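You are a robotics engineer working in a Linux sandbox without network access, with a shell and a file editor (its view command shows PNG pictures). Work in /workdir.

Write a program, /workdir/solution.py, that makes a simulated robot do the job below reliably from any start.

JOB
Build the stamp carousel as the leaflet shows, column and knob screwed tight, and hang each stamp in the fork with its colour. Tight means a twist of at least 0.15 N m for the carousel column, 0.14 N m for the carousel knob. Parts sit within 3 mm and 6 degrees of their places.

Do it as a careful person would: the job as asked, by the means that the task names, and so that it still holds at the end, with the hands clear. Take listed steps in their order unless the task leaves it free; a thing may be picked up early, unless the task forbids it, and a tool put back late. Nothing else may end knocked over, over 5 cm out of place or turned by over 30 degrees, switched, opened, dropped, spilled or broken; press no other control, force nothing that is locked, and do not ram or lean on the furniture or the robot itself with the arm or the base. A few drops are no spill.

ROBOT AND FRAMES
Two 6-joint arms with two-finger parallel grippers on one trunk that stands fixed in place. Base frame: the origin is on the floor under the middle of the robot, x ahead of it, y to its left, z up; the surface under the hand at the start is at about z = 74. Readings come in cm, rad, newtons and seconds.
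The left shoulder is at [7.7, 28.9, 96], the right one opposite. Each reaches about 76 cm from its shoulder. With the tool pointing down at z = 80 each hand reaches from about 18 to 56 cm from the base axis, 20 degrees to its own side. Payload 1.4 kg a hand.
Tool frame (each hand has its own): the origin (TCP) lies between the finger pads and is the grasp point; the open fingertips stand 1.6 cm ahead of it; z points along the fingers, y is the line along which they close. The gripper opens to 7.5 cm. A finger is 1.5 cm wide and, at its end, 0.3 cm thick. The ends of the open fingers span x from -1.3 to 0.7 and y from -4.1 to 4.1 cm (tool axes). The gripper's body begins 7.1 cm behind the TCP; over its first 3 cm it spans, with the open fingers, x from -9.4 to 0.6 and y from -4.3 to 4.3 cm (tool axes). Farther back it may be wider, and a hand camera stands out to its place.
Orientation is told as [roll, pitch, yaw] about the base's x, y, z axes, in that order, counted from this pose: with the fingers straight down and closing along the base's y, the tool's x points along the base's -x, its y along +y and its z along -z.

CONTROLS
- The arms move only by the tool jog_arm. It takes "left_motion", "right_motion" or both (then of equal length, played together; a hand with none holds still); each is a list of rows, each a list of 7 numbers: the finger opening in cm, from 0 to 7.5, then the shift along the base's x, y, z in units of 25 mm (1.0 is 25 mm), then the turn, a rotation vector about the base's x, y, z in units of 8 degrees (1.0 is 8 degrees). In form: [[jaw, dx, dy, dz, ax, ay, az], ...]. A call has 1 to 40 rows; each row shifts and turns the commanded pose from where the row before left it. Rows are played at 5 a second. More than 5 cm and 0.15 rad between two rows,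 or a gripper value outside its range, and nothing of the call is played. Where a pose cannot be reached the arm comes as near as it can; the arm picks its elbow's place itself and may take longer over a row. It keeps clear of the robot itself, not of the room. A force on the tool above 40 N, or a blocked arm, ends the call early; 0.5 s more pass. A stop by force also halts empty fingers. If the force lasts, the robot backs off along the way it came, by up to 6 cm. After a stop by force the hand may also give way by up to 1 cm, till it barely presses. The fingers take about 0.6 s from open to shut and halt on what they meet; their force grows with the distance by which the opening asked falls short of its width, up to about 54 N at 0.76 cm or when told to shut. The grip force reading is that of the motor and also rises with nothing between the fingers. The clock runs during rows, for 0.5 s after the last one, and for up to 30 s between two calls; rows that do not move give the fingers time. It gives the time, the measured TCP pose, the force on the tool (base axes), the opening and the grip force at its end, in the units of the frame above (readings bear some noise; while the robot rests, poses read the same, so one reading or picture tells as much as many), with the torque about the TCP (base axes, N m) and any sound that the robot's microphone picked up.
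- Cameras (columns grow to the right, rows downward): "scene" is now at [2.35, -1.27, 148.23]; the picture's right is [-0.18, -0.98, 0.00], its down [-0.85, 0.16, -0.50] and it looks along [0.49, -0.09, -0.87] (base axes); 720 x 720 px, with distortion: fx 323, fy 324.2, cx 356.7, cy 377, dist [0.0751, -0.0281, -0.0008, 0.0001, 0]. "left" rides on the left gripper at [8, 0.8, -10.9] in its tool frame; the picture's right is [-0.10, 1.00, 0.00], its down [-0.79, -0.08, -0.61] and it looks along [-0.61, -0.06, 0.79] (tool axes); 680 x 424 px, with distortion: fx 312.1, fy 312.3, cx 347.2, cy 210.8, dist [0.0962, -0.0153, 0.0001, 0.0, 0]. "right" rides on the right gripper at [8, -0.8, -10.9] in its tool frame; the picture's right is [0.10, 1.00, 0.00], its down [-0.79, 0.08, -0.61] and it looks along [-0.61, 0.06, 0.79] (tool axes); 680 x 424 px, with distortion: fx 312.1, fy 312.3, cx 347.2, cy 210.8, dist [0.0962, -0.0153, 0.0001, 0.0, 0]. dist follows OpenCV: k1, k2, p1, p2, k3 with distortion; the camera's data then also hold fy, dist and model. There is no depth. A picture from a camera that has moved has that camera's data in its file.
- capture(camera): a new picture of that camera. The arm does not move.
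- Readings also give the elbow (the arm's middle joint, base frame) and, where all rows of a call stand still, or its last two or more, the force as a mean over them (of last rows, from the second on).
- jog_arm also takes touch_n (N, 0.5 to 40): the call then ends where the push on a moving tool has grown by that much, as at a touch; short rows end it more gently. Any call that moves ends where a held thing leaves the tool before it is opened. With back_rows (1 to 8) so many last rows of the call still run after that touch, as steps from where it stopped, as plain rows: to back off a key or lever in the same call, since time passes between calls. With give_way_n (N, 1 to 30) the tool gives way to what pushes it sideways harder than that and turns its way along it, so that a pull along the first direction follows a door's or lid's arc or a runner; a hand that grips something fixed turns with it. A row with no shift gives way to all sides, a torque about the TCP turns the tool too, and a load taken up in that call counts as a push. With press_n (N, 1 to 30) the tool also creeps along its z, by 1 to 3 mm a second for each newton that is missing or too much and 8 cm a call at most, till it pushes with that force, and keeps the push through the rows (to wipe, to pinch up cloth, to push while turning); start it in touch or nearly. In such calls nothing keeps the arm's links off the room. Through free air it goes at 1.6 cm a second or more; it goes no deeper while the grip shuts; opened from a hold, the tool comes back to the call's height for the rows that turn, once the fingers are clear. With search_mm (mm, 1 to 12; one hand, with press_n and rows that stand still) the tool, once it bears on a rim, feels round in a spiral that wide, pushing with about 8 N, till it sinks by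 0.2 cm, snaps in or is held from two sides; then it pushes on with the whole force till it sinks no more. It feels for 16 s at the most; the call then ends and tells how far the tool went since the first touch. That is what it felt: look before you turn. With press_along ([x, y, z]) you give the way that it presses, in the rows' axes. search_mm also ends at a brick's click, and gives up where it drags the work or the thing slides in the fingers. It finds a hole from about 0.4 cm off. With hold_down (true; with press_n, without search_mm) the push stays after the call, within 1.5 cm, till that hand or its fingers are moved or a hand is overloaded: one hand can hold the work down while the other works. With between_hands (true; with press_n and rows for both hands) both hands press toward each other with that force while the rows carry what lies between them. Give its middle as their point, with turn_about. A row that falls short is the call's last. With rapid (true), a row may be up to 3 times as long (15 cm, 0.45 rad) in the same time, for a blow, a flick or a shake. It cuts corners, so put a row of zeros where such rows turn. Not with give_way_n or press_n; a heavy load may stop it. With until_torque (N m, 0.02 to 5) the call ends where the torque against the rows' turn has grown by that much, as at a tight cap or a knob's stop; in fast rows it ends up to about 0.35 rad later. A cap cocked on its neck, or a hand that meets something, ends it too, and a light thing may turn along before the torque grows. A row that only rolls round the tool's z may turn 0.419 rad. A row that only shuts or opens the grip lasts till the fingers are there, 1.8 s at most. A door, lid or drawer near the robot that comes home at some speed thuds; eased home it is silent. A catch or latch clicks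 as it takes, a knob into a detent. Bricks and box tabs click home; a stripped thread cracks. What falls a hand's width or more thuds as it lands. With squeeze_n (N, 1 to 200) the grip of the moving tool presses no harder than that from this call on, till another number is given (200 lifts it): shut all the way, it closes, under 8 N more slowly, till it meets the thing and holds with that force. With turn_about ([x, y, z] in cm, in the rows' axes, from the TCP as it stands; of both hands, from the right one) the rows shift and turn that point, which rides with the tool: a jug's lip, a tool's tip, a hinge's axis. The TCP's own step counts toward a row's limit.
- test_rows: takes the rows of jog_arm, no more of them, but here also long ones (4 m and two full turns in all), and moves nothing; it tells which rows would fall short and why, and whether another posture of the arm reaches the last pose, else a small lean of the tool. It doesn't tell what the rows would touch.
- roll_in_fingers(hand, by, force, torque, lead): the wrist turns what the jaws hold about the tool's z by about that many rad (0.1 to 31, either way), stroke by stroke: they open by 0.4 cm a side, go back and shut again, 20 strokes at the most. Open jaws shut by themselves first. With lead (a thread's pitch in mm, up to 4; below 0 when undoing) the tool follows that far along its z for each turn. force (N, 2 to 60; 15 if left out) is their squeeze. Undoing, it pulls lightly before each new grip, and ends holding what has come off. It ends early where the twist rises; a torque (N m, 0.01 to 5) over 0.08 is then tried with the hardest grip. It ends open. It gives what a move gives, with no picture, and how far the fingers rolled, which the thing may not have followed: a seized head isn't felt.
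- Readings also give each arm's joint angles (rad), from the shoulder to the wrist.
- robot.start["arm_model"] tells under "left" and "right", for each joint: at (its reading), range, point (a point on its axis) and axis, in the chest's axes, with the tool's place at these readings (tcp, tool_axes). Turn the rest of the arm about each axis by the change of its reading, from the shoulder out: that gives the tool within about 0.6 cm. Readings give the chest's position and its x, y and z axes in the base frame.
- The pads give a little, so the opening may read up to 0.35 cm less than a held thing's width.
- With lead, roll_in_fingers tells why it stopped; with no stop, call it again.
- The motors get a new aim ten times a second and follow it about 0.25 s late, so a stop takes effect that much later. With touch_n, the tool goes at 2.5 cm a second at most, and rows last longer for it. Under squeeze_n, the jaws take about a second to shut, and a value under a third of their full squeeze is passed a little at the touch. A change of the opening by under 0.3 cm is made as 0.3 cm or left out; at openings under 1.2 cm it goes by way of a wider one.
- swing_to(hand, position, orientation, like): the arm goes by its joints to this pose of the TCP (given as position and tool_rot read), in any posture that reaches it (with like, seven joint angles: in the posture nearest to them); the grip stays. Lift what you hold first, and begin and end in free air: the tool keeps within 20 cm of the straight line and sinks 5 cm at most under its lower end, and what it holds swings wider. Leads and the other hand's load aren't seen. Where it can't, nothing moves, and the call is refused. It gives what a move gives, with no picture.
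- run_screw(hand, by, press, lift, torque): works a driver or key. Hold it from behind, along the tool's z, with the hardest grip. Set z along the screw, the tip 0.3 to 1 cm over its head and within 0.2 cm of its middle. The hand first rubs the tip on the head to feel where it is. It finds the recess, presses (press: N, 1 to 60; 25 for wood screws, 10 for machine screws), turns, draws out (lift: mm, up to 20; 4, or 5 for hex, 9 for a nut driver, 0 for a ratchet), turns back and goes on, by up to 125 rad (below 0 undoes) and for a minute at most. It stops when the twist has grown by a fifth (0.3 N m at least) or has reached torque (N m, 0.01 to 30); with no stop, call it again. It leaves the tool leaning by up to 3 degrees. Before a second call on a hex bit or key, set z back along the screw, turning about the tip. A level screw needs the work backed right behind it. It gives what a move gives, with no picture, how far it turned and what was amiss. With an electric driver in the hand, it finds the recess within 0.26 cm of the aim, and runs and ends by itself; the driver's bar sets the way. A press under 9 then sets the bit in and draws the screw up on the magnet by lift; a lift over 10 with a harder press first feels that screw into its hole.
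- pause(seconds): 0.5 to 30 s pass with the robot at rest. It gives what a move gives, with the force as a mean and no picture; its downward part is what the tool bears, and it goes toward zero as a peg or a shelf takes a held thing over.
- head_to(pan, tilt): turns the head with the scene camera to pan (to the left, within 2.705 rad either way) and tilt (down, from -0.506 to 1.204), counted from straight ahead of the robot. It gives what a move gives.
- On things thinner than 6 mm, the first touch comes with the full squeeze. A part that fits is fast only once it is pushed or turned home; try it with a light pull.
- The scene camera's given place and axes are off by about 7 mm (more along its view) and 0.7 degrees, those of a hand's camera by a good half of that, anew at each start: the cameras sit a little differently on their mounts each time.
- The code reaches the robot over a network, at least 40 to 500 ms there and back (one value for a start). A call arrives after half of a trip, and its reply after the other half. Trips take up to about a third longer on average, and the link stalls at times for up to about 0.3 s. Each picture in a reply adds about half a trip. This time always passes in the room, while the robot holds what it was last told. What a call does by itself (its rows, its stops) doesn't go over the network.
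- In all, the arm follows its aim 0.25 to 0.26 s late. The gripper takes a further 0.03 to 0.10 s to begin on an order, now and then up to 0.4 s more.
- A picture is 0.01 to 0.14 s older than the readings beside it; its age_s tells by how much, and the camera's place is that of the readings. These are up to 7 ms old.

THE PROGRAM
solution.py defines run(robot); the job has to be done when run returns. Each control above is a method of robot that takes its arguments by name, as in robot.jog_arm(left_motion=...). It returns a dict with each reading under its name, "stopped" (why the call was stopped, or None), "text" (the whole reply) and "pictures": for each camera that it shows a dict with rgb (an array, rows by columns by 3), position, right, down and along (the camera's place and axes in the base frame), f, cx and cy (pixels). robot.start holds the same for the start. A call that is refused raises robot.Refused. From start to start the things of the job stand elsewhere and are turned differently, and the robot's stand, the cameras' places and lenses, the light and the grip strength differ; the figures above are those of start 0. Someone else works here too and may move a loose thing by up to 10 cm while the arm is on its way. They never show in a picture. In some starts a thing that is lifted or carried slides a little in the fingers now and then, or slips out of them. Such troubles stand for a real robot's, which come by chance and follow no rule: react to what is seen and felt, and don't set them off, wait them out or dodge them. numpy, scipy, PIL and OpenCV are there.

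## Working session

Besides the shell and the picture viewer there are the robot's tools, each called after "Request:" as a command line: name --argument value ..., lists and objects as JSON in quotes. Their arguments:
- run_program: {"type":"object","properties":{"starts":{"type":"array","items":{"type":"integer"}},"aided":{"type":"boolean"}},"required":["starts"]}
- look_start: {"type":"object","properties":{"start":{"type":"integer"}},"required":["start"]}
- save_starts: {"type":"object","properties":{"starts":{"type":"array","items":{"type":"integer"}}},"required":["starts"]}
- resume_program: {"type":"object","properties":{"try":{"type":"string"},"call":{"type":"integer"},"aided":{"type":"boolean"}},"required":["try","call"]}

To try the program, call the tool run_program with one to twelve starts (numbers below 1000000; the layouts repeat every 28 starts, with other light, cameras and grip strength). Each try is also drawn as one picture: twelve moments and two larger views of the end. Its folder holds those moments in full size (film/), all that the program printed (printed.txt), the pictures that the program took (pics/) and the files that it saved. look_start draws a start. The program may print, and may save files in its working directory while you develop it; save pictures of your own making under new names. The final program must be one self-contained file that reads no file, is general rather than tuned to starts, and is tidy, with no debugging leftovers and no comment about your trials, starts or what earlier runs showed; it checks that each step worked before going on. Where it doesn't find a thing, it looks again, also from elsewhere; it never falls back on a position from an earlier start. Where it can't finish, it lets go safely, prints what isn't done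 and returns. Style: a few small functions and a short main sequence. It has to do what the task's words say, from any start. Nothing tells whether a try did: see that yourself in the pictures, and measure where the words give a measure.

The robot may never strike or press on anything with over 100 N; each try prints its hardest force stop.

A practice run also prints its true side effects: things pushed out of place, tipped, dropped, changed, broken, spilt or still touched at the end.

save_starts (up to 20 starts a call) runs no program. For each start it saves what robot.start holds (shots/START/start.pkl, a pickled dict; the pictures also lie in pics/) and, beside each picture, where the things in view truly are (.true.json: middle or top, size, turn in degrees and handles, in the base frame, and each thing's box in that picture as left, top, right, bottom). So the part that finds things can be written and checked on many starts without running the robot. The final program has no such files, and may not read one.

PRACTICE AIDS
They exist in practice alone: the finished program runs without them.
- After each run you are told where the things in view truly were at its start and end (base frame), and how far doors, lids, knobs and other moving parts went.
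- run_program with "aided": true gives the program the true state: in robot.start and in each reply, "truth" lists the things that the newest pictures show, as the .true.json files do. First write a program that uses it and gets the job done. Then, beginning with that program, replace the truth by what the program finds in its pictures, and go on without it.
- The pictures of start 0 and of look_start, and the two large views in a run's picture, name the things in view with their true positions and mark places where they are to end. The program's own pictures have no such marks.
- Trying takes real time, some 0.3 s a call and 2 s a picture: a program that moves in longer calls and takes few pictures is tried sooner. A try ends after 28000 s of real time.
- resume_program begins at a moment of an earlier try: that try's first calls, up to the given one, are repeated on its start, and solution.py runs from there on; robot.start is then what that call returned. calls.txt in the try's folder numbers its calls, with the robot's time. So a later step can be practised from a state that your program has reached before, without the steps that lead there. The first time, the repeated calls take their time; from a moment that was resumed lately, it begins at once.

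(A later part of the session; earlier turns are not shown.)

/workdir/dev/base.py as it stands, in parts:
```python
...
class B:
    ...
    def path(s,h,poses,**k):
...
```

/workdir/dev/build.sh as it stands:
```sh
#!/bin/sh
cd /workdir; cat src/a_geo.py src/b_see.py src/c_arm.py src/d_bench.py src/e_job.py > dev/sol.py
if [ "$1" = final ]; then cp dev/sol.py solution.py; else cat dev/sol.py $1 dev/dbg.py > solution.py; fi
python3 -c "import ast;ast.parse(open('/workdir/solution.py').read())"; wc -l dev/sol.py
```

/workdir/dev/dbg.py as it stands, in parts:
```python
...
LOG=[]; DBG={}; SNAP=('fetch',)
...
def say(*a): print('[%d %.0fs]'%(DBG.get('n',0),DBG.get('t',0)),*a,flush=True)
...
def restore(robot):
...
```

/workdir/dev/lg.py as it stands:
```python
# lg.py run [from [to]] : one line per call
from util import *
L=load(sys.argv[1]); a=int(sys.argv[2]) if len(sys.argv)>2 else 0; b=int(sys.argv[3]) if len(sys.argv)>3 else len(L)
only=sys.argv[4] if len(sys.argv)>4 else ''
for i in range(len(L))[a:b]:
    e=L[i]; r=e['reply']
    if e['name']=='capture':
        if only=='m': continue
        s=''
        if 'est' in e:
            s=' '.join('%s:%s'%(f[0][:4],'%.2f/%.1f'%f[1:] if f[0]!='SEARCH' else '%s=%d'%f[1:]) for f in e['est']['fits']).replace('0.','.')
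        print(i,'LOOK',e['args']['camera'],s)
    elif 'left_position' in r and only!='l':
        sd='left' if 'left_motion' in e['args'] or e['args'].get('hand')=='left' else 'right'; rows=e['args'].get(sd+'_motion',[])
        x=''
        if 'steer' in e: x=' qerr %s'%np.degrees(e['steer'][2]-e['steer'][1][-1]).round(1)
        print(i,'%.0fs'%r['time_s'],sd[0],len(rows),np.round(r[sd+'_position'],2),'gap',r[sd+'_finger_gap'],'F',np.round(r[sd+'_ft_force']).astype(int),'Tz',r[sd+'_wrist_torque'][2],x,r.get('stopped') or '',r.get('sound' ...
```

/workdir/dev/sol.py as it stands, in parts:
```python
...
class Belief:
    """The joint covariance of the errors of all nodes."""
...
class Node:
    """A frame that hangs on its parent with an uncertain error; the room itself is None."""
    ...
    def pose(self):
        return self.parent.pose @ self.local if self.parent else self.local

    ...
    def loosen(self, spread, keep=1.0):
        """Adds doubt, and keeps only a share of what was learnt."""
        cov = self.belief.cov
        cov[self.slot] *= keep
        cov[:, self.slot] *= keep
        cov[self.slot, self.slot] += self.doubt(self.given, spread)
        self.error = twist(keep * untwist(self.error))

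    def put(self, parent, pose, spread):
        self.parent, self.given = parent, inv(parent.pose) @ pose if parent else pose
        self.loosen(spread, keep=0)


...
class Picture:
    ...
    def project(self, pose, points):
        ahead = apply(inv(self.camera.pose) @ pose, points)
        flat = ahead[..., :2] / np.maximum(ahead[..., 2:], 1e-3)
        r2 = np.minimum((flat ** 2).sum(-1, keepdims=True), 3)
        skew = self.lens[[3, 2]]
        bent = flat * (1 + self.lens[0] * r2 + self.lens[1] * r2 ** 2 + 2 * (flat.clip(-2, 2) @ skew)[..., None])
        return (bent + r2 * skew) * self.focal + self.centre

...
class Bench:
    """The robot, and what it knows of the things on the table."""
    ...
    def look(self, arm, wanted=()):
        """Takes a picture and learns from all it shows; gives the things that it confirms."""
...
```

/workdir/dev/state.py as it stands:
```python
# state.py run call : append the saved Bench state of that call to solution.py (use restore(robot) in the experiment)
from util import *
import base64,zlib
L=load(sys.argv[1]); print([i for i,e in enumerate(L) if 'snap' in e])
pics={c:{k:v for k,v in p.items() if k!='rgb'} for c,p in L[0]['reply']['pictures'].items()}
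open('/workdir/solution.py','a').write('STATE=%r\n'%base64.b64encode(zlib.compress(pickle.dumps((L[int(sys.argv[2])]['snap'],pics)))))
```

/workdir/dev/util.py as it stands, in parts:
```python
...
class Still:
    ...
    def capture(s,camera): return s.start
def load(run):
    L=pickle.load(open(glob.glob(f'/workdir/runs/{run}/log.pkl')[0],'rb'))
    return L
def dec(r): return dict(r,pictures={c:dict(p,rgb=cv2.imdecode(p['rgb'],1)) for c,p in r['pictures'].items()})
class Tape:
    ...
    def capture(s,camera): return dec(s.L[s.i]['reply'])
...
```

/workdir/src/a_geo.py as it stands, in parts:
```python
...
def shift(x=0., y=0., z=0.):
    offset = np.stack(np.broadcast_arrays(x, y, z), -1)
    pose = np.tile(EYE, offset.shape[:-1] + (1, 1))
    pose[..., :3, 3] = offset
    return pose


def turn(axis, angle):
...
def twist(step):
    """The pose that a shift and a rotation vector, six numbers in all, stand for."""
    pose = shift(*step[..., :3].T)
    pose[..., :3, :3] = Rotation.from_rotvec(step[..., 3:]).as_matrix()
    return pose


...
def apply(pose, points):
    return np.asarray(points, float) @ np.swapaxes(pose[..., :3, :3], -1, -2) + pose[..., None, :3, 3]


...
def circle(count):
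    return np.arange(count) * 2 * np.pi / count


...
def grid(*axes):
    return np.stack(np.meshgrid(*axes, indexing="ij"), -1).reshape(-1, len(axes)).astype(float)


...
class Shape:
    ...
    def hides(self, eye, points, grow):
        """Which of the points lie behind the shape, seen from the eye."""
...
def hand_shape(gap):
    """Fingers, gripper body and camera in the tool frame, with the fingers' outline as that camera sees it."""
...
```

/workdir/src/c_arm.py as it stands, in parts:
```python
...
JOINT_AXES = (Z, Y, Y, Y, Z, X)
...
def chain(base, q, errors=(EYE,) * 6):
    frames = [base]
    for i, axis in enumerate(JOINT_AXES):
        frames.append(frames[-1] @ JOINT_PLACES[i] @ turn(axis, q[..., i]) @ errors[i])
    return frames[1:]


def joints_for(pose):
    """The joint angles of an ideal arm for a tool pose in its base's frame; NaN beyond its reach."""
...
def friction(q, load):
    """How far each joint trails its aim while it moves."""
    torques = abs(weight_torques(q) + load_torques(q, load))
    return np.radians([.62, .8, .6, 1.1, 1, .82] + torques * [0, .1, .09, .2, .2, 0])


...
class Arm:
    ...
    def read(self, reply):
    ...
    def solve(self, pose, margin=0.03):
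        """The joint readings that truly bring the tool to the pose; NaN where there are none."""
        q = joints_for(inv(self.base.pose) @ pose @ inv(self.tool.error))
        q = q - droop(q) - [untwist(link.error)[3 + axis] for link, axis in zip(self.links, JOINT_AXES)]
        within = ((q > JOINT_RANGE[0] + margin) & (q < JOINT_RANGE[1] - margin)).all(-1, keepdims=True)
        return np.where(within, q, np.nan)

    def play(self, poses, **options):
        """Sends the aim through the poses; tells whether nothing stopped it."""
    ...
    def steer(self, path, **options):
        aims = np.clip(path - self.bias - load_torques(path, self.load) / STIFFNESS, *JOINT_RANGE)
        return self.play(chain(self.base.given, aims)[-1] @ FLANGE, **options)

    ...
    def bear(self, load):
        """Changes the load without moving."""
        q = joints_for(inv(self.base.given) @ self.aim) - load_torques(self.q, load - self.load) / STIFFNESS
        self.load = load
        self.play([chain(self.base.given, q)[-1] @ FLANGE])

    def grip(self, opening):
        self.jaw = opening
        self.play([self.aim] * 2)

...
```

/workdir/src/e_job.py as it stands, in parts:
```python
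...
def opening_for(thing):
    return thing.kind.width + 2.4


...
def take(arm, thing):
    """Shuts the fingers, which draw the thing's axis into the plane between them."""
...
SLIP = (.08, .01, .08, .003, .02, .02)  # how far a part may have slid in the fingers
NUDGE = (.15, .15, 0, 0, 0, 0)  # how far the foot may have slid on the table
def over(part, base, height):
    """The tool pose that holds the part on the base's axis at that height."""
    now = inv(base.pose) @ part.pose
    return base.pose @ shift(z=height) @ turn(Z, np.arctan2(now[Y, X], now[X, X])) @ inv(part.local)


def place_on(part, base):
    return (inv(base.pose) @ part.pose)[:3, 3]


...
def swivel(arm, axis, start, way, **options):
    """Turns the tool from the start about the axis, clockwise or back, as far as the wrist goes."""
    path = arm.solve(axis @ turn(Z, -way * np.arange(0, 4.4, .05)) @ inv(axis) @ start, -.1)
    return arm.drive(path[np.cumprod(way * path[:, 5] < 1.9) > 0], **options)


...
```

```bash
cd /workdir/dev; python3 lg.py 012_start0 9 84 | cut -c1-140; python3 vw.py 012_start0 4 310 49:column:9:2 50:column:9:1 52:column:14:4 59:column:14:4 63:column:16 64:column:12 57:column:12 82
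```

```text
9 33s l 9 [26.68 35.91 97.16] gap 7.5 F [-1  0  0] Tz 0.04  qerr [-0.  -0.6 -0.3  0.1 -0.2 -0.5]  
10 34s r 2 [ 40.51 -24.96  97.11] gap 3.15 F [-2  0 -2] Tz 0.01   
11 38s r 12 [50.07 -9.43 83.12] gap 3.15 F [2 0 0] Tz 0.01  qerr [ 0.1  0.  -0.5  0.1  0.   0. ]  
12 LOOK right foot:.80/.9 whee:.93/.9 knob:.86/1.0 gree:.95/.5 teal:.96/.5 yell:.82/1.0 boar:.98/.3
13 41s r 7 [50.9  -8.89 78.98] gap 3.15 F [ 2  0 -1] Tz -0.01  qerr [-0.  -0.5  0.6 -0.8 -0.1 -0.1]  
14 LOOK right foot:.85/.9 whee:.94/.8 knob:.81/.6 yell:.72/.9
15 43s r 7 [50.75 -8.98 78.83] gap 3.15 F [ 0  0 -1] Tz -0.01  qerr [-0.  -0.3  0.5 -0.4  0.  -0.5]  
16 45s r 2 [50.72 -8.93 78.84] gap 0.7 F [1 0 0] Tz 0.02   
17 47s r 7 [51.14 -8.93 82.09] gap 0.7 F [ 1  1 -9] Tz 0.01  qerr [-0.2  0.1 -0.8  0.   0.2 -0.2]  
18 LOOK right foot:.73/.7 whee:.93/1.0 knob:.79/.9 yell:.70/1.0
19 51s r 14 [29.54 -2.8  81.06] gap 0.7 F [ 1  1 -9] Tz 0.03  qerr [ 0.1  0.2 -0.2  0.4 -0.4  0.4]  
20 LOOK right foot:.81/.7 whee:.88/.4 red:.98/1.0
21 54s r 9 [29.57 -2.61 79.87] gap 0.7 F [ -1   0 -10] Tz -0.02  qerr [-0.2 -0.4 -0.5  0.8  0.   0.4]  
22 57s r 9 [29.38 -2.6  79.51] gap 0.7 F [  0   0 -10] Tz -0.05  qerr [ 0.  -0.  -0.  -0.   0.1  0.3]  
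23 60s r 8 [29.24 -2.76 78.38] gap 0.7 F [-1 -1 -7] Tz -0.02  qerr [ 0.1 -0.1 -0.3  1.   0.   0. ]  
24 60s r 1 [29.16 -2.77 78.31] gap 0.7 F [ 0  0 -2] Tz 0.02   
25 62s r 2 [29.15 -2.76 78.3 ] gap 3.2 F [0 0 0] Tz 0.03   
26 64s r 8 [28.62 -3.55 82.8 ] gap 3.2 F [ 1 -1 -1] Tz 0.0  qerr [-0.  -0.2 -0.1 -0.2  0.  -0.2]  
27 LOOK right foot:.90/.9 gree:.41/1.0 teal:-.38/.5 yell:.33/.6 SEAR:yellow=0 SEAR:green=0
28 67s l 5 [26.74 35.91 97.  ] gap 7.5 F [1 0 1] Tz -0.01  qerr [-0.3 -0.1 -0.3 -0.1  0.3 -0.3]  
29 69s r 2 [28.66 -3.56 82.81] gap 4.9 F [-1  0  0] Tz 0.02   
30 72s r 13 [ 46.89 -20.78  86.6 ] gap 4.9 F [-3  0 -1] Tz 0.03  qerr [-0.3  0.3  0.5 -0.6 -0.4  0.1]  
31 LOOK right whee:.94/.8 knob:1.00/.5 oran:.92/.4 colu:.61/1.0 pink:.95/.8 c1:.88/1.0 boar:1.00/.3 SEAR:column=0
32 77s r 7 [ 46.89 -20.24  82.25] gap 4.9 F [-2 -1  0] Tz -0.01  qerr [ 0.1  0.1  0.4 -0.8 -0.2  0.3]  
33 LOOK right whee:.92/.6 colu:.63/.9 c1:.86/1.0
34 80s r 8 [ 46.92 -20.32  82.32] gap 4.9 F [ 1  0 -1] Tz 0.01  qerr [-0.   0.1  0.3 -0.7 -0.1  0.3]  
35 82s r 8 [ 47.13 -20.24  82.76] gap 4.9 F [-1 -1  0] Tz -0.02  qerr [ 0.1  0.1 -0.9  0.3 -0.1 -0.1]  
36 84s r 7 [ 46.97 -20.27  82.62] gap 4.9 F [ 1  1 -1] Tz 0.0  qerr [ 0.1  0.1 -0.5  0.2 -0.1 -0. ]  
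37 87s r 7 [ 46.84 -20.4   82.52] gap 4.9 F [-1  0 -1] Tz -0.02  qerr [-0.   0.1 -0.2  0.2 -0.1 -0.1]  
38 88s r 2 [ 46.83 -20.4   82.53] gap 2.4 F [-2 -1  0] Tz 0.02   
39 90s r 7 [ 46.93 -20.39  85.59] gap 2.4 F [-1  1 -3] Tz 0.01  qerr [ 0.   0.1 -0.3  0.1  0.   0. ]  
40 LOOK right whee:.94/.9 colu:.72/.7 knob:1.00/.5 pink:.92/.4 c1:.89/1.0 boar:1.00/.3
41 94s r 11 [28.99 -3.09 87.65] gap 2.4 F [ 0  1 -3] Tz 0.03  qerr [ 0.  -0.6  0.5 -0.1  0.7 -0.2]  
42 LOOK right foot:.95/.7 colu:.70/.7 gree:.41/.5
43 99s l 16 [33.59 16.36 86.81] gap 7.5 F [2 0 0] Tz 0.01  qerr [ 0.1  0.1 -0.1 -0.2  0.2  0.1]  
44 LOOK left hand:.77/1.0 whee:.70/.5 foot:.92/1.0 colu:.95/.4 knob:.74/1.0 pink:.88/1.0 blue:.93/.8 c1:.61/.8
45 104s r 20 [29.67 -3.16 86.8 ] gap 2.4 F [ 0  0 -4] Tz 0.01  qerr [ 0.2 -0.7  0.8 -0.8  0.1  0.2]  
46 107s r 7 [29.7  -3.19 86.53] gap 2.4 F [ 0  0 -2] Tz 0.0  qerr [ 0.1 -0.7  0.   0.4  0.1 -0. ]  
47 109s r 7 [29.74 -3.13 86.14] gap 2.4 F [ 1  0 -3] Tz -0.03  qerr [ 0.1 -0.1  0.1 -0.1  0.1  0. ]  
48 111s r 7 [29.82 -3.18 86.03] gap 2.4 F [ 0  1 -3] Tz -0.03  qerr [-0.1  0.   0.2 -0.4  0.1 -0.1]  
49 LOOK right foot:1.00/.6 colu:.54/.7
50 LOOK left hand:.77/1.0 whee:.64/.5 foot:.91/1.0 colu:.93/.4 knob:.70/1.0 pink:.88/1.0 blue:.94/.8 c1:.61/.8
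51 115s r 9 [29.72 -3.11 84.94] gap 2.4 F [-1  2 -1] Tz -0.04  qerr [-0.   0.2  0.4 -0.5  0.3 -0.2]  
52 LOOK left hand:.77/1.0 whee:.64/.5 foot:.96/.8 colu:.97/.4 knob:.73/1.0 pink:.88/1.0 blue:.94/.8 c1:.64/.8
53 116s r 1 [29.57 -3.05 84.86] gap 2.4 F [1 0 1] Tz 0.03   
54 LOOK left hand:.77/1.0 whee:.64/.5 foot:.94/.8 colu:.86/.5 knob:.72/1.0 pink:.90/1.0 blue:.94/.8 c1:.64/.8
55 125s r 35 [29.83 -2.84 84.63] gap 2.4 F [0 0 4] Tz 0.05  qerr [-0.1 -0.1  0.4 -0.7 -0.4 -0.7]  
56 LOOK left hand:.77/1.0 whee:.65/.5 foot:.94/.8 colu:.80/.6 knob:.75/1.0 pink:.86/1.0 blue:.94/.8 c1:.63/.8
57 LOOK right foot:.99/.6 whee:.97/.4 colu:.45/.7
58 127s r 1 [29.8  -2.66 84.77] gap 2.4 F [ 1  1 -6] Tz 0.04   
59 LOOK left hand:.77/1.0 whee:.65/.5 foot:.97/.8 colu:.70/.7 knob:.70/1.0 pink:.88/1.0 blue:.94/.8 c1:.63/.8
60 129s r 1 [29.72 -2.7  84.69] gap 2.4 F [ 0  0 -1] Tz 0.04   
61 130s r 2 [29.72 -2.71 84.68] gap 4.9 F [0 0 0] Tz 0.03   
62 138s r 35 [29.51 -3.24 84.77] gap 4.9 F [ 0  0 -1] Tz -0.03  qerr [ 0.2 -0.3  0.6 -0.4 -0.1  0.3]  
63 LOOK left hand:.76/1.0 whee:.63/.5 foot:.94/.8 colu:.95/.4 knob:.73/1.0 pink:.87/1.0 blue:.92/.8 c1:.63/.8
64 LOOK right foot:.99/.6 colu:.67/.9
65 141s r 2 [29.57 -3.01 84.77] gap 2.42 F [-1 -1  0] Tz 0.01   
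66 148s r 35 [29.85 -2.83 84.55] gap 2.42 F [-1 -1  3] Tz 0.04  qerr [-0.1 -0.   0.4 -0.9  0.  -1.2]  
67 LOOK left hand:.77/1.0 whee:.65/.5 foot:.94/.8 colu:.89/.6 knob:.75/1.0 pink:.87/1.0 blue:.94/.8 c1:.59/.8
68 LOOK right foot:1.00/.6 whee:.96/.4 colu:.50/.7
69 151s r 1 [29.79 -2.78 84.57] gap 2.42 F [-2 -1 -2] Tz 0.08   
70 152s r 2 [29.77 -2.82 84.58] gap 4.92 F [0 0 0] Tz 0.05   
71 160s r 35 [29.67 -3.16 84.45] gap 4.92 F [ 0  0 -1] Tz -0.05  qerr [-0.1  0.1  0.3 -0.5 -0.   0.1]  
72 LOOK left hand:.76/1.0 whee:.64/.5 foot:.95/.8 colu:.97/.4 knob:.76/1.0 pink:.85/1.0 blue:.93/.8 c1:.53/.8
73 LOOK right foot:.99/.7 colu:.65/.9
74 162s r 2 [29.67 -3.09 84.44] gap 2.4 F [0 0 1] Tz -0.01   
75 170s r 35 [29.78 -2.81 84.25] gap 2.4 F [-1  1  0] Tz 0.03  qerr [-0.  -0.2  0.6 -0.9  0.  -0.9]  
76 LOOK left hand:.76/1.0 whee:.63/.5 foot:.93/.8 colu:.85/.6 knob:.75/1.0 pink:.89/1.0 blue:.95/.8 c1:.61/.8
77 LOOK right foot:.98/.6 whee:.96/.4 colu:.55/.7
78 172s r 1 [29.79 -2.81 84.27] gap 2.4 F [-2  0  0] Tz 0.02   
79 174s r 2 [29.7  -2.91 84.26] gap 4.9 F [-1  0  0] Tz -0.02   
80 181s r 34 [29.5  -3.49 84.19] gap 4.9 F [ 0 -1  0] Tz -0.02  qerr [ 0.1 -0.   0.4  0.3 -0.2  0.4]  
81 LOOK left hand:.77/1.0 whee:.63/.5 foot:.93/.8 colu:.94/.4 knob:.73/1.0 pink:.85/1.0 blue:.94/.8 c1:.66/.8
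82 LOOK right foot:.96/.6 colu:.69/.9
83 185s r 2 [29.67 -3.13 84.21] gap 2.42 F [-1  0  1] Tz -0.03   
```

View /workdir/view/a.png

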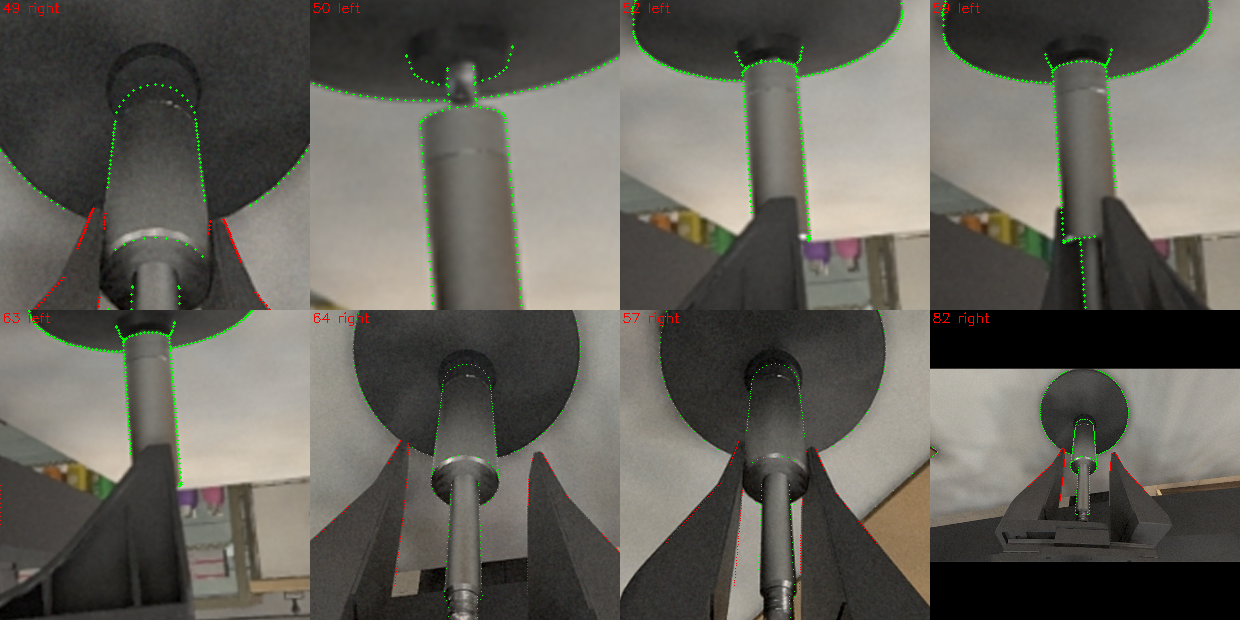

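```bash
cd /workdir; cat >> dev/dbg.py <<'E'
def tr(*names):
    e=[e for e in LOG if e['name']=='capture'][-1]; return ' '.join('%s %s y%d t%d'%(n,t['centre'],t['yaw'],t['tilt']) for n in names for t in e['reply'].get('truth',[]) if n in t['name'])
E
cat > dev/x3.py <<'E'
def run(robot):
    bench = restore(robot); T=bench.things; foot,col=T['foot'],T['column']; arm=bench.right; o=bench.left
    for i in range(8):
        ok=swivel(arm,foot.pose,over(col,foot,place_on(col,foot)[Z]),1,until_torque=.2); foot.loosen(NUDGE); col.loosen(SLIP)
        if not ok: say(LOG[-1]['reply']['text'])
        bench.look(o); say('stroke',place_on(col,foot),tr('column','foot'),arm.torque)
        if not ok: break
        start=over(col,foot,place_on(col,foot)[Z]); arm.bear(0); arm.grip(opening_for(col)); col.put(foot,start@col.local,(.02,.02,.1,.003,.003,0))
        swivel(arm,foot.pose,shift(z=7.9-(inv(col.pose)@start)[Z,3])@start,-1)
        take(arm,col); arm.load=-2
    for i in range(24):
        arm.play([arm.aim@turn(Z,np.radians(0 if i==0 else .5 if i<14 else 1.5))]*2); r=LOG[-1]['reply']
        if i%2==0: bench.capture(o)
        say(i,'q5 %.2f'%np.degrees(arm.q[5]),'aim-q',np.degrees(joints_for(inv(arm.base.given)@arm.aim)-arm.q),r['right_ft_force'],r['right_wrist_torque'],tr('column','foot') if i%2==0 else '',r['text'][-80:] if 'sound' in r['text'].lower() or 'crack' in r['text'] else '')
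    print(r.keys())
E
sh dev/build.sh dev/x3.py; cd dev; python3 state.py 012_start0 83; cat > hv.py <<'E'
from util import *
L=load('012_start0'); ims=[]
for i in (6,44,27,31):
    e=L[i]; c=e['args']['camera']; est=e['est']; B=Belief(); cam=Node(B,None,est['cam']); pic=Picture(dec(e['reply'])['pictures'][c],cam)
    im=(pic.rgb[:,:,::-1]**.6*255).astype(np.uint8).copy(); _,T,g=est['arms'][c]; H=hand_shape(round(g,1))
    uv=grid(np.arange(-1.1,1.1,.025),np.arange(-.7,.7,.025),[1])*40; P=apply(inv(T)@cam.pose,uv); eye=apply(inv(T)@cam.pose,[[0,0,2.5]])[0]
    for v in pic.project(cam.pose,uv[H.hides(eye,P,.2)]): cv2.circle(im,tuple(v.round().astype(int).tolist()),0,(255,255,0),-1)
    for v in pic.project(T,H.edges[:,0]): cv2.circle(im,tuple(v.round().astype(int).tolist()),0,(0,0,255),-1)
    ims.append(im[130:])
cv2.imwrite('/workdir/view/a.png',np.vstack([np.hstack(ims[:2]),np.hstack(ims[2:])]))
E
python3 hv.py
```

```text
1114 dev/sol.py
[8, 27, 50, 83]
```

Request:
resume_program --try "012_start0" --call 83 --aided true

```text
start 0: the program ran to its end; ended at 223 s after 39 calls; force stops 0; side effects: carousel column is still touched; picture: runs/013_start0/film.png
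truly, at the start (base frame, cm): carousel foot middle [51.0, -9.0, 76.3], turned -90.0 degrees; brass collar middle [58.2, -30.6, 75.2], turned 89.0 degrees; brass collar middle [43.0, -31.2, 75.2], turned -101.0 degrees; red handled stamp middle [29.8, 23.0, 77.2], turned 101.0 degrees; orange handled stamp middle [46.5, -35.5, 77.8], turned -90.0 degrees; yellow handled stamp middle [53.9, 27.2, 77.8], turned -16.0 degrees; green handled stamp middle [46.5, 20.5, 77.8], turned -90.0 degrees; teal handled stamp middle [48.6, 25.1, 77.8], turned -5.0 degrees; blue handled stamp middle [59.8, -43.7, 77.8], turned 57.0 degrees; purple handled stamp middle [42.2, -42.0, 77.8], turned 134.0 degrees; pink handled stamp middle [65.0, -39.9, 77.2], turned 7.0 degrees; carousel wheel middle [51.0, 8.0, 76.5], turned -90.0 degrees; carousel column middle [47.0, -20.5, 81.4], turned -90.0 degrees; carousel knob middle [55.3, -21.8, 75.6], turned 11.0 degrees; stamp board middle [51.0, -9.0, 75.2], turned -90.0 degrees
truly, at the end (base frame, cm): carousel foot middle [29.6, -3.0, 75.7], turned -67.0 degrees; brass collar middle [58.2, -30.6, 75.2], turned 89.0 degrees; red handled stamp middle [29.8, 23.0, 77.2], turned 101.0 degrees; orange handled stamp middle [46.5, -35.5, 77.8], turned -90.0 degrees; yellow handled stamp middle [53.9, 27.2, 77.8], turned -16.0 degrees; blue handled stamp middle [59.8, -43.7, 77.8], turned 57.0 degrees; pink handled stamp middle [65.0, -39.9, 77.2], turned 7.0 degrees; carousel wheel middle [51.0, 8.0, 76.5], turned -90.0 degrees; carousel column middle [29.6, -3.0, 83.3], turned 81.0 degrees; carousel knob middle [55.3, -21.8, 75.6], turned 11.0 degrees; stamp board middle [51.0, -9.0, 75.2], turned -90.0 degrees
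29  0.44  0.12  5.08] [1.0, 1.1, -0.1] [-0.21, 0.14, 0.05]  
[20 204s] 10 q5 -100.59 aim-q [ 0.05  0.88 -1.35  0.48  0.11  5.22] [-0.1, 0.2, -0.1] [-0.28, 0.16, 0.05] column [29.6, -3.0, 83.3] y97 t0 foot [29.6, -3.0, 75.7] y-67 t0 
[21 206s] 11 q5 -99.90 aim-q [ 0.06  0.99 -1.51  0.68  0.09  5.04] [-0.3, 0.6, 0.9] [-0.28, 0.16, 0.07]  
[23 207s] 12 q5 -99.13 aim-q [-0.01  1.06 -1.6   0.79  0.08  4.77] [0.7, 0.3, -0.3] [-0.31, 0.2, 0.07] column [29.6, -3.0, 83.3] y96 t0 foot [29.6, -3.0, 75.7] y-67 t0 
[24 208s] 13 q5 -98.99 aim-q [ 0.03  1.1  -1.68  0.84  0.08  5.14] [1.3, 0.3, 0.5] [-0.36, 0.17, 0.07]  
[26 210s] 14 q5 -97.64 aim-q [ 0.01  1.36 -2.07  1.16  0.06  5.3 ] [-0.6, 0.2, -0.2] [-0.37, 0.17, 0.05] column [29.6, -3.0, 83.3] y94 t0 foot [29.6, -3.0, 75.7] y-67 t0 
[27 211s] 15 q5 -96.10 aim-q [-0.03  1.55 -2.35  1.45  0.05  5.26] [-0.5, 0.1, 0.8] [-0.4, 0.25, 0.07]  
[29 212s] 16 q5 -94.46 aim-q [ 0.05  1.54 -2.35  1.42 -0.05  5.12] [-1.1, -0.4, 0.7] [-0.38, 0.11, 0.06] column [29.6, -3.0, 83.3] y91 t0 foot [29.6, -3.0, 75.7] y-67 t0 
[30 214s] 17 q5 -93.09 aim-q [ 0.05  1.63 -2.49  1.54 -0.05  5.25] [-1.3, -1.0, -0.2] [-0.32, 0.08, 0.05]  
[32 215s] 18 q5 -91.10 aim-q [ 0.06  1.64 -2.51  1.67 -0.15  4.75] [-1.6, -2.0, -0.9] [-0.03, -0.11, 0.06] column [29.6, -3.0, 83.3] y88 t0 foot [29.6, -3.0, 75.7] y-67 t0 
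[33 217s] 19 q5 -89.72 aim-q [-0.02  1.74 -2.67  1.81 -0.09  4.85] [-2.5, -3.2, -0.3] [0.04, -0.1, 0.04]  
[35 218s] 20 q5 -88.56 aim-q [ 0.02  1.87 -2.85  1.92 -0.08  5.18] [-2.1, -2.2, 0.0] [-0.06, -0.06, 0.04] column [29.6, -3.0, 83.3] y85 t0 foot [29.6, -3.0, 75.7] y-67 t0 
[36 220s] 21 q5 -86.77 aim-q [ 0.09  1.83 -2.77  1.88 -0.13  4.87] [-1.9, -2.7, 0.2] [0.28, -0.27, 0.06]  
[38 221s] 22 q5 -84.73 aim-q [-0.1   1.61 -2.41  1.56 -0.02  4.29] [-2.6, -4.2, -0.3] [0.45, -0.35, 0.04] column [29.7, -3.0, 83.3] y82 t0 foot [29.6, -3.0, 75.7] y-67 t0 
[39 223s] 23 q5 -83.69 aim-q [-0.09  1.71 -2.58  1.7  -0.07  4.72] [-2.3, -3.4, -0.7] [0.41, -0.35, 0.09]  
dict_keys(['stopped', 'text', 'time_s', 'left_position', 'left_tool_rot', 'left_ft_force', 'left_wrist_torque', 'left_finger_gap', 'left_grip_force', 'left_joint angles', 'left_elbow', 'right_position', 'right_tool_rot', 'right_ft_force', 'right_wrist_torque', 'right_finger_gap', 'right_grip_force', 'right_joint angles', 'right_elbow', "right joints allow a turn about the tool's z of", 'chest position', 'chest axes', 'head pan, tilt', 'truth', 'pictures'])
[39 223s] real 64 cpu 1 pics 13
```

View /workdir/view/a.png

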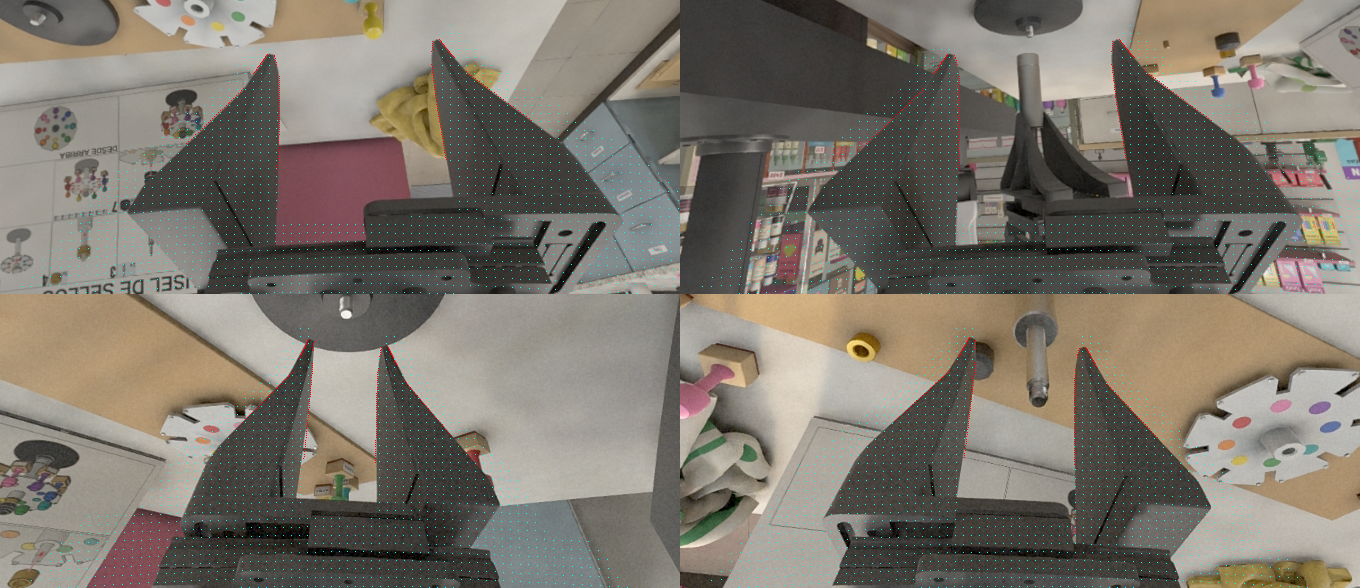

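```bash
cd /workdir; head -c 4200 runs/013_start0/printed.txt; cd dev; python3 -c "
from util import *
L=load('013_start0'); print(np.array(L[2]['args']['right_motion'])[:4]); print(L[1]['reply']['right_joint angles'],L[2]['reply']['right_joint angles'])"
```

```text
[2 188s] STOPPED stopped in row 3 (right hand): the torque grew by the amount asked; the commanded pose is now the measured one time_s: 187.8
left_position: [33.58, 16.34, 86.98]
left_tool_rot: [-0.049, -0.703, -1.672]
left_ft_force: [0.5, 0.1, -0.9]
left_wrist_torque: [0.02, 0.02, -0.02]
left_finger_gap: 7.5
left_grip_force: 0.1
left_joint angles: [0.216, 0.206, 0.0, 2.1, 0.805, 0.867, -1.463]
left_elbow: [13.18, 28.41, 121
[2 188s] time_s: 187.8
left_position: [33.58, 16.34, 86.98]
left_tool_rot: [-0.049, -0.703, -1.672]
left_ft_force: [0.5, 0.1, -0.9]
left_wrist_torque: [0.02, 0.02, -0.02]
left_finger_gap: 7.5
left_grip_force: 0.1
left_joint angles: [0.216, 0.206, 0.0, 2.1, 0.805, 0.867, -1.463]
left_elbow: [13.18, 28.41, 121.79]
right_position: [29.63, -2.99, 84.19]
right_tool_rot: [-0.002, -0.056, 2.7]
right_ft_force: [0.2, -1.0, 3.0]
right_wrist_torque: [0.64, -0.24, -0.08]
right_finger_gap: 2.42
right_grip_force: 53.0
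right_joint angles: [0.948, 0.419, 0.0, 1.873, 0.857, 1.517, -1.752]
right_elbow: [13.4, -19.61, 120.09]
right joints allow a turn about the tool's z of: [4.014, -0.175]
chest position: [-0.02, 0.0, 96.01]
chest axes: [[1.0, 0.0, 0.0001], [0.0, 1.0, 0.0001], [-0.0001, -0.0001, 1.0]]
head pan, tilt: [0.0, 1.052]
stopped in row 3 (right hand): the torque grew by the amount asked; the commanded pose is now the measured one
[3 188s] stroke [-0.    0.    2.58] column [29.6, -3.0, 83.3] y99 t0 foot [29.6, -3.0, 75.7] y-67 t0 -0.08
[5 190s] 0 q5 -102.27 aim-q [ 0.04  0.15 -0.22 -0.07  0.14  1.82] [-0.7, -0.7, 1.5] [0.67, -0.21, -0.07] column [29.6, -3.0, 83.3] y99 t0 foot [29.6, -3.0, 75.7] y-67 t0 
[6 191s] 1 q5 -102.52 aim-q [ 0.07  0.3  -0.46  0.07  0.13  2.57] [0.5, -0.1, 2.0] [0.58, -0.24, -0.05]  
[8 192s] 2 q5 -102.41 aim-q [ 0.09  0.35 -0.53  0.1   0.13  2.98] [0.8, 0.3, 2.3] [0.46, -0.21, -0.06] column [29.6, -3.0, 83.3] y99 t0 foot [29.6, -3.0, 75.7] y-67 t0 
[9 194s] 3 q5 -102.42 aim-q [ 0.11  0.44 -0.67  0.14  0.13  3.5 ] [1.1, 1.2, 1.5] [0.28, -0.12, -0.03]  
[11 195s] 4 q5 -102.36 aim-q [ 0.04  0.45 -0.69  0.04  0.15  3.94] [0.2, 0.3, -0.3] [0.26, -0.09, -0.02] column [29.6, -3.0, 83.3] y99 t0 foot [29.6, -3.0, 75.7] y-67 t0 
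[12 197s] 5 q5 -102.26 aim-q [ 0.07  0.52 -0.78  0.08  0.15  4.36] [0.3, -0.8, 1.5] [0.18, -0.1, 0.05]  
[14 198s] 6 q5 -102.20 aim-q [ 0.02  0.58 -0.91  0.14  0.15  4.81] [-0.1, -0.2, 0.4] [0.12, -0.02, 0.08] column [29.6, -3.0, 83.3] y99 t0 foot [29.6, -3.0, 75.7] y-67 t0 
[15 200s] 7 q5 -101.91 aim-q [ 0.09  0.74 -1.13  0.34  0.13  5.02] [-0.6, -0.5, -0.5] [0.02, -0.03, 0.05]  
[17 201s] 8 q5 -101.43 aim-q [ 0.07  0.8  -1.23  0.4   0.12  5.04] [-0.2, 0.1, -0.1] [-0.05, -0.01, 0.07] column [29.6, -3.0, 83.3] y98 t0 foot [29.6, -3.0, 75.7] y-67 t0 
[18 203s] 9 q5 -100.96 aim-q [ 0.01  0.84 -1.29  0.44  0.12  5.08] [1.0, 1.1, -0.1] [-0.21, 0.14, 0.05]  
[20 204s] 10 q5 -100.59 aim-q [ 0.05  0.88 -1.35  0.48  0.11  5.22] [-0.1, 0.2, -0.1] [-0.28, 0.16, 0.05] column [29.6, -3.0, 83.3] y97 t0 foot [29.6, -3.0, 75.7] y-67 t0 
[21 206s] 11 q5 -99.90 aim-q [ 0.06  0.99 -1.51  0.68  0.09  5.04] [-0.3, 0.6, 0.9] [-0.28, 0.16, 0.07]  
[23 207s] 12 q5 -99.13 aim-q [-0.01  1.06 -1.6   0.79  0.08  4.77] [0.7, 0.3, -0.3] [-0.31, 0.2, 0.07] column [29.6, -3.0, 83.3] y96 t0 foot [29.6, -3.0, 75.7] y-67 t0 
[24 208s] 13 q5 -98.99 aim-q [ 0.03  1.1  -1.68  0.84  0.08  5.14] [1.3, 0.3, 0.5] [-0.36, 0.17, 0.07]  
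[26 210s] 14 q5 -97.64 aim-q [ 0.01  1.36 -2.07  1.16  0.06  5.3 ] [-0.6, 0.2, -0.2] [-0.37, 0.17, 0.05] column [29.6, -3.0, 83.3] y94 t0 foot [29.6, -3.0, 75.7] y-67 t0 
[27 211s] 15 q5 -96.10 aim-q [-0.03  1.55 -2.35  1.45  0.05  5.26] [-0.5, 0.1, 0.8] [-0.4, 0.25, 0.07]  
[29 212s] 16 q5 -94.46 aim-q [ 0.05  1.54 -2.35  1.42 -0.05  5.12] [-1.1, -0.4, 0.7] [-0.38, 0.11, 0.06] column [29.6, -3.0, 83.3] y91 t0 foot [29.6, -3.0, 75.7] y-67 t0 
[30 214s] 17 q5 -93.09 aim-q [ 0.05  1.63 -2.49  1.54 -0.05  5.25] [-1.3, -1.0, -0.2] [-0.32, 0.08, 0.05]  
[32 215s] 18 q5 -91.10 aim-q [ 0.06  1.64 -2.51  1.67 -0.15  4.75] [-1.6, -2.0, -0.9] [-0.03, -0.11, 0.06] column [29.6, -3.0, 83.3] y88 t0 foot [29.6, -3.0, 75.7] y-67 t0 
[33 217s] 19 q5 -89.72 aim-q [-0.02  1.74 -2.67  1.81 -0.09  4.85][[ 0.   -0.21 -0.09 -0.4  -0.31  0.14 -0.47]
 [ 0.    0.01  0.43 -0.05  0.35  0.03 -0.97]
 [ 0.   -0.    0.01 -0.01 -0.01  0.01 -0.96]
 [ 0.    0.21 -0.16  0.02 -0.07 -0.1  -0.56]]
[0.942, 0.398, 0.0, 1.904, 0.841, 1.517, -1.854] [0.948, 0.419, 0.0, 1.873, 0.857, 1.517, -1.752]
```

```bash
cd /workdir; cat > dev/kp2.py <<'E'
from util import *
L=load('012_start0'); b=Bench(Tape(L)); a=b.right; aim=a.aim; D=[];Tq=[]
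for e in L[1:]:
    if 'right_motion' not in e['args']: continue
    for r in e['args']['right_motion']:
        n=twist(np.r_[0,0,0,np.radians(8)*np.array(r[4:])])@aim; n[:3,3]=aim[:3,3]+2.5*np.array(r[1:4]); aim=n
    r=e['reply']; P=a.read(r); F=chain(a.base.given,a.q); f=np.array(r['right_ft_force']); t=np.array(r['right_wrist_torque'])
    Tq.append([(t+np.cross((P-Fi)[:3,3]/100,f))@Fi[:3,ax] for Fi,ax in zip(F,JOINT_AXES)]); D.append(a.q-joints_for(inv(a.base.given)@aim))
D=np.array(D);Tq=np.array(Tq)
for i in range(6): p=np.polyfit(D[:,i],Tq[:,i],1); print(i,p,np.std(np.polyval(p,D[:,i])-Tq[:,i]),'zero at deg',np.degrees(-p[1]/p[0]))
E
cd dev; python3 kp2.py; cd ..
cat > dev/x3.py <<'E'
def regrip(arm,col,foot):
    start=over(col,foot,place_on(col,foot)[Z]); arm.load=0; arm.steer(arm.q[None]); arm.grip(opening_for(col)); col.put(foot,start@col.local,(.02,.02,.1,.003,.003,0))
    swivel(arm,foot.pose,shift(z=7.9-(inv(col.pose)@start)[Z,3])@start,-1)
    take(arm,col); arm.load=-2
def by(arm,col,foot,deg,**k):
    s=over(col,foot,place_on(col,foot)[Z]); path=arm.solve(foot.pose@turn(Z,-np.radians(np.arange(0,deg,1.5)))@inv(foot.pose)@s,-.1)
    arm.steer(path+np.sign(path[-1]-path[0])*friction(path,arm.load),**k); r=LOG[-1]['reply']
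    return 'lag %.1f'%np.degrees(path[-1,5]-arm.q[5]),r['right_ft_force'],r['right_wrist_torque'],r['right_grip_force'],r['text'].split('head pan')[1][20:]
def run(robot):
    bench = restore(robot); T=bench.things; foot,col=T['foot'],T['column']; arm=bench.right; o=bench.left
    arm.play([arm.aim]*2,squeeze_n=10)
    for i in range(8):
        ok=swivel(arm,foot.pose,over(col,foot,place_on(col,foot)[Z]),1); foot.loosen(NUDGE); col.loosen(SLIP)
        bench.look(o); say('stroke',place_on(col,foot),tr('column','foot'),arm.torque)
        t=arm.torque; regrip(arm,col,foot)
        if t>.14: break
    for sq,ld in((15,-2),(22,-2),(30,-2),(200,-2),(200,-15),(200,-28)):
        arm.play([arm.aim]*2,squeeze_n=sq); arm.load=ld
        x=by(arm,col,foot,35); foot.loosen(NUDGE); bench.look(o); say(sq,ld,*x,tr('column','foot'))
    arm.load=0; arm.steer(arm.q[None]); arm.grip(5); r=LOG[-1]['reply']
    r=robot.swing_to(hand='right',position=r['right_position'],orientation=r['right_tool_rot']); print(r['text'])
E
sh dev/build.sh dev/x3.py; cd dev; python3 state.py 012_start0 83
```

```text
0 [-20.51   0.01] 0.22537132571604246 zero at deg 0.02867814296395581
1 [62.01  0.02] 0.4366726534679097 zero at deg -0.020518200560701
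2 [44.84  0.24] 0.5448148339460085 zero at deg -0.3108451713559543
3 [3.81 0.07] 0.23734125546511775 zero at deg -1.020920902469516
4 [ 9.39 -0.  ] 0.10092281859173427 zero at deg 0.005479403363544596
5 [ 4.27 -0.01] 0.03208364399271808 zero at deg 0.15209896387098698
1114 dev/sol.py
[8, 27, 50, 83]
```

Request:
resume_program --try "012_start0" --call 83 --aided true

```text
start 0: the program ran to its end; ended at 364 s after 59 calls; force stops 0; side effects: none; picture: runs/014_start0/film.png
truly, at the start (base frame, cm): carousel foot middle [51.0, -9.0, 76.3], turned -90.0 degrees; brass collar middle [58.2, -30.6, 75.2], turned 89.0 degrees; brass collar middle [43.0, -31.2, 75.2], turned -101.0 degrees; red handled stamp middle [29.8, 23.0, 77.2], turned 101.0 degrees; orange handled stamp middle [46.5, -35.5, 77.8], turned -90.0 degrees; yellow handled stamp middle [53.9, 27.2, 77.8], turned -16.0 degrees; green handled stamp middle [46.5, 20.5, 77.8], turned -90.0 degrees; teal handled stamp middle [48.6, 25.1, 77.8], turned -5.0 degrees; blue handled stamp middle [59.8, -43.7, 77.8], turned 57.0 degrees; purple handled stamp middle [42.2, -42.0, 77.8], turned 134.0 degrees; pink handled stamp middle [65.0, -39.9, 77.2], turned 7.0 degrees; carousel wheel middle [51.0, 8.0, 76.5], turned -90.0 degrees; carousel column middle [47.0, -20.5, 81.4], turned -90.0 degrees; carousel knob middle [55.3, -21.8, 75.6], turned 11.0 degrees; stamp board middle [51.0, -9.0, 75.2], turned -90.0 degrees
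truly, at the end (base frame, cm): carousel foot middle [28.8, -4.0, 75.7], turned -94.0 degrees; brass collar middle [58.2, -30.6, 75.2], turned 89.0 degrees; brass collar middle [43.0, -31.2, 75.2], turned -100.0 degrees; red handled stamp middle [29.8, 23.0, 77.2], turned 101.0 degrees; orange handled stamp middle [46.5, -35.5, 77.8], turned -90.0 degrees; yellow handled stamp middle [53.9, 27.2, 77.8], turned -16.0 degrees; green handled stamp middle [46.5, 20.5, 77.8], turned -90.0 degrees; blue handled stamp middle [59.8, -43.7, 77.8], turned 57.0 degrees; purple handled stamp middle [42.2, -42.0, 77.8], turned 134.0 degrees; pink handled stamp middle [65.0, -39.9, 77.2], turned 7.0 degrees; carousel wheel middle [51.0, 8.0, 76.5], turned -90.0 degrees; carousel column middle [28.8, -4.0, 83.0], turned 31.0 degrees; carousel knob middle [55.3, -21.8, 75.6], turned 11.0 degrees; stamp board middle [51.0, -9.0, 75.2], turned -90.0 degrees
[4 195s] stroke [-0.06 -0.06  2.43] column [29.6, -3.0, 83.2] y-119 t0 foot [29.6, -3.0, 75.7] y-67 t0 0.04
[10 216s] stroke [-0.    0.05  2.43] column [29.6, -3.0, 83.1] y17 t0 foot [29.6, -3.0, 75.7] y-67 t0 0.02
[16 238s] stroke [-0.01  0.02  2.34] column [29.6, -3.0, 83.0] y155 t0 foot [29.6, -3.0, 75.7] y-67 t0 0.03
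[22 259s] stroke [0.05 0.1  2.36] column [29.6, -3.0, 83.0] y65 t0 foot [29.6, -3.0, 75.7] y-67 t0 0.12
[28 281s] stroke [0.08 0.15 2.36] column [29.6, -3.0, 83.0] y63 t0 foot [29.6, -3.0, 75.7] y-67 t0 0.13
[34 302s] stroke [0.16 0.29 2.44] column [29.6, -3.0, 83.0] y60 t0 foot [29.6, -3.0, 75.7] y-67 t0 0.16
[41 323s] 15 -2 lag 1.9 [-0.9, -1.9, 1.9] [0.03, -0.04, 0.24] 12.2  column [29.6, -3.0, 83.0] y60 t0 foot [29.6, -3.0, 75.7] y-67 t0
[44 330s] 22 -2 lag 2.9 [-1.7, -2.2, 3.7] [0.08, 0.0, 0.41] 20.4  column [29.6, -3.0, 83.0] y58 t0 foot [29.6, -3.0, 75.7] y-67 t0
[47 338s] 30 -2 lag 3.7 [-1.3, -2.1, 4.1] [0.09, 0.1, 0.52] 29.9  column [29.6, -3.0, 83.0] y58 t0 foot [29.6, -3.0, 75.7] y-67 t0
[50 345s] 200 -2 lag 3.9 [-1.4, -2.3, 3.5] [0.17, 0.21, 0.57] 53.9  column [28.8, -4.0, 83.0] y32 t0 foot [28.8, -4.0, 75.7] y-93 t0
[53 353s] 200 -15 lag 5.5 [1.9, 1.9, 13.3] [0.18, 0.22, 0.9] 53.7  column [28.8, -4.0, 83.0] y32 t0 foot [28.8, -4.0, 75.7] y-93 t0
[56 360s] 200 -28 lag 4.9 [1.7, 1.8, 23.5] [0.06, -0.18, 0.78] 53.8  column [28.8, -4.0, 83.0] y31 t0 foot [28.8, -4.0, 75.7] y-94 t0
time_s: 364.3
left_position: [33.69, 16.29, 87.19]
left_tool_rot: [-0.038, -0.707, -1.679]
left_ft_force: [-0.7, -0.1, 0.1]
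left_wrist_torque: [0.0, -0.01, 0.0]
left_finger_gap: 7.5
left_grip_force: 0.0
left_joint angles: [0.216, 0.199, 0.0, 2.098, 0.803, 0.864, -1.463]
left_elbow: [13.11, 28.42, 121.9]
right_position: [27.85, -3.23, 83.54]
right_tool_rot: [0.007, -0.04, -0.466]
right_ft_force: [-0.8, -0.3, 0.0]
right_wrist_torque: [-0.03, 0.0, 0.01]
right_finger_gap: 5.0
right_grip_force: 0.1
right_joint angles: [0.782, 0.438, 0.0, 1.876, 0.806, 1.607, 1.248]
right_elbow: [15.38, -20.7, 119.89]
chest position: [-0.01, 0.01, 96.01]
chest axes: [[1.0, 0.0, 0.0], [0.0, 1.0, 0.0], [0.0, 0.0, 1.0]]
head pan, tilt: [0.0, 1.052]
[59 364s] real 188 cpu 3 pics 12
```

```bash
cd /workdir
cd dev; python3 vw.py 012_start0 4 330 64:column:4:7.9 64:column:3:12.8 33:column:4:7.9 33:column:3:12.8 12:knob:4.5 18:knob:4.5 8:knob:4.5 44:knob:4.5
```

```text
(no output)
```

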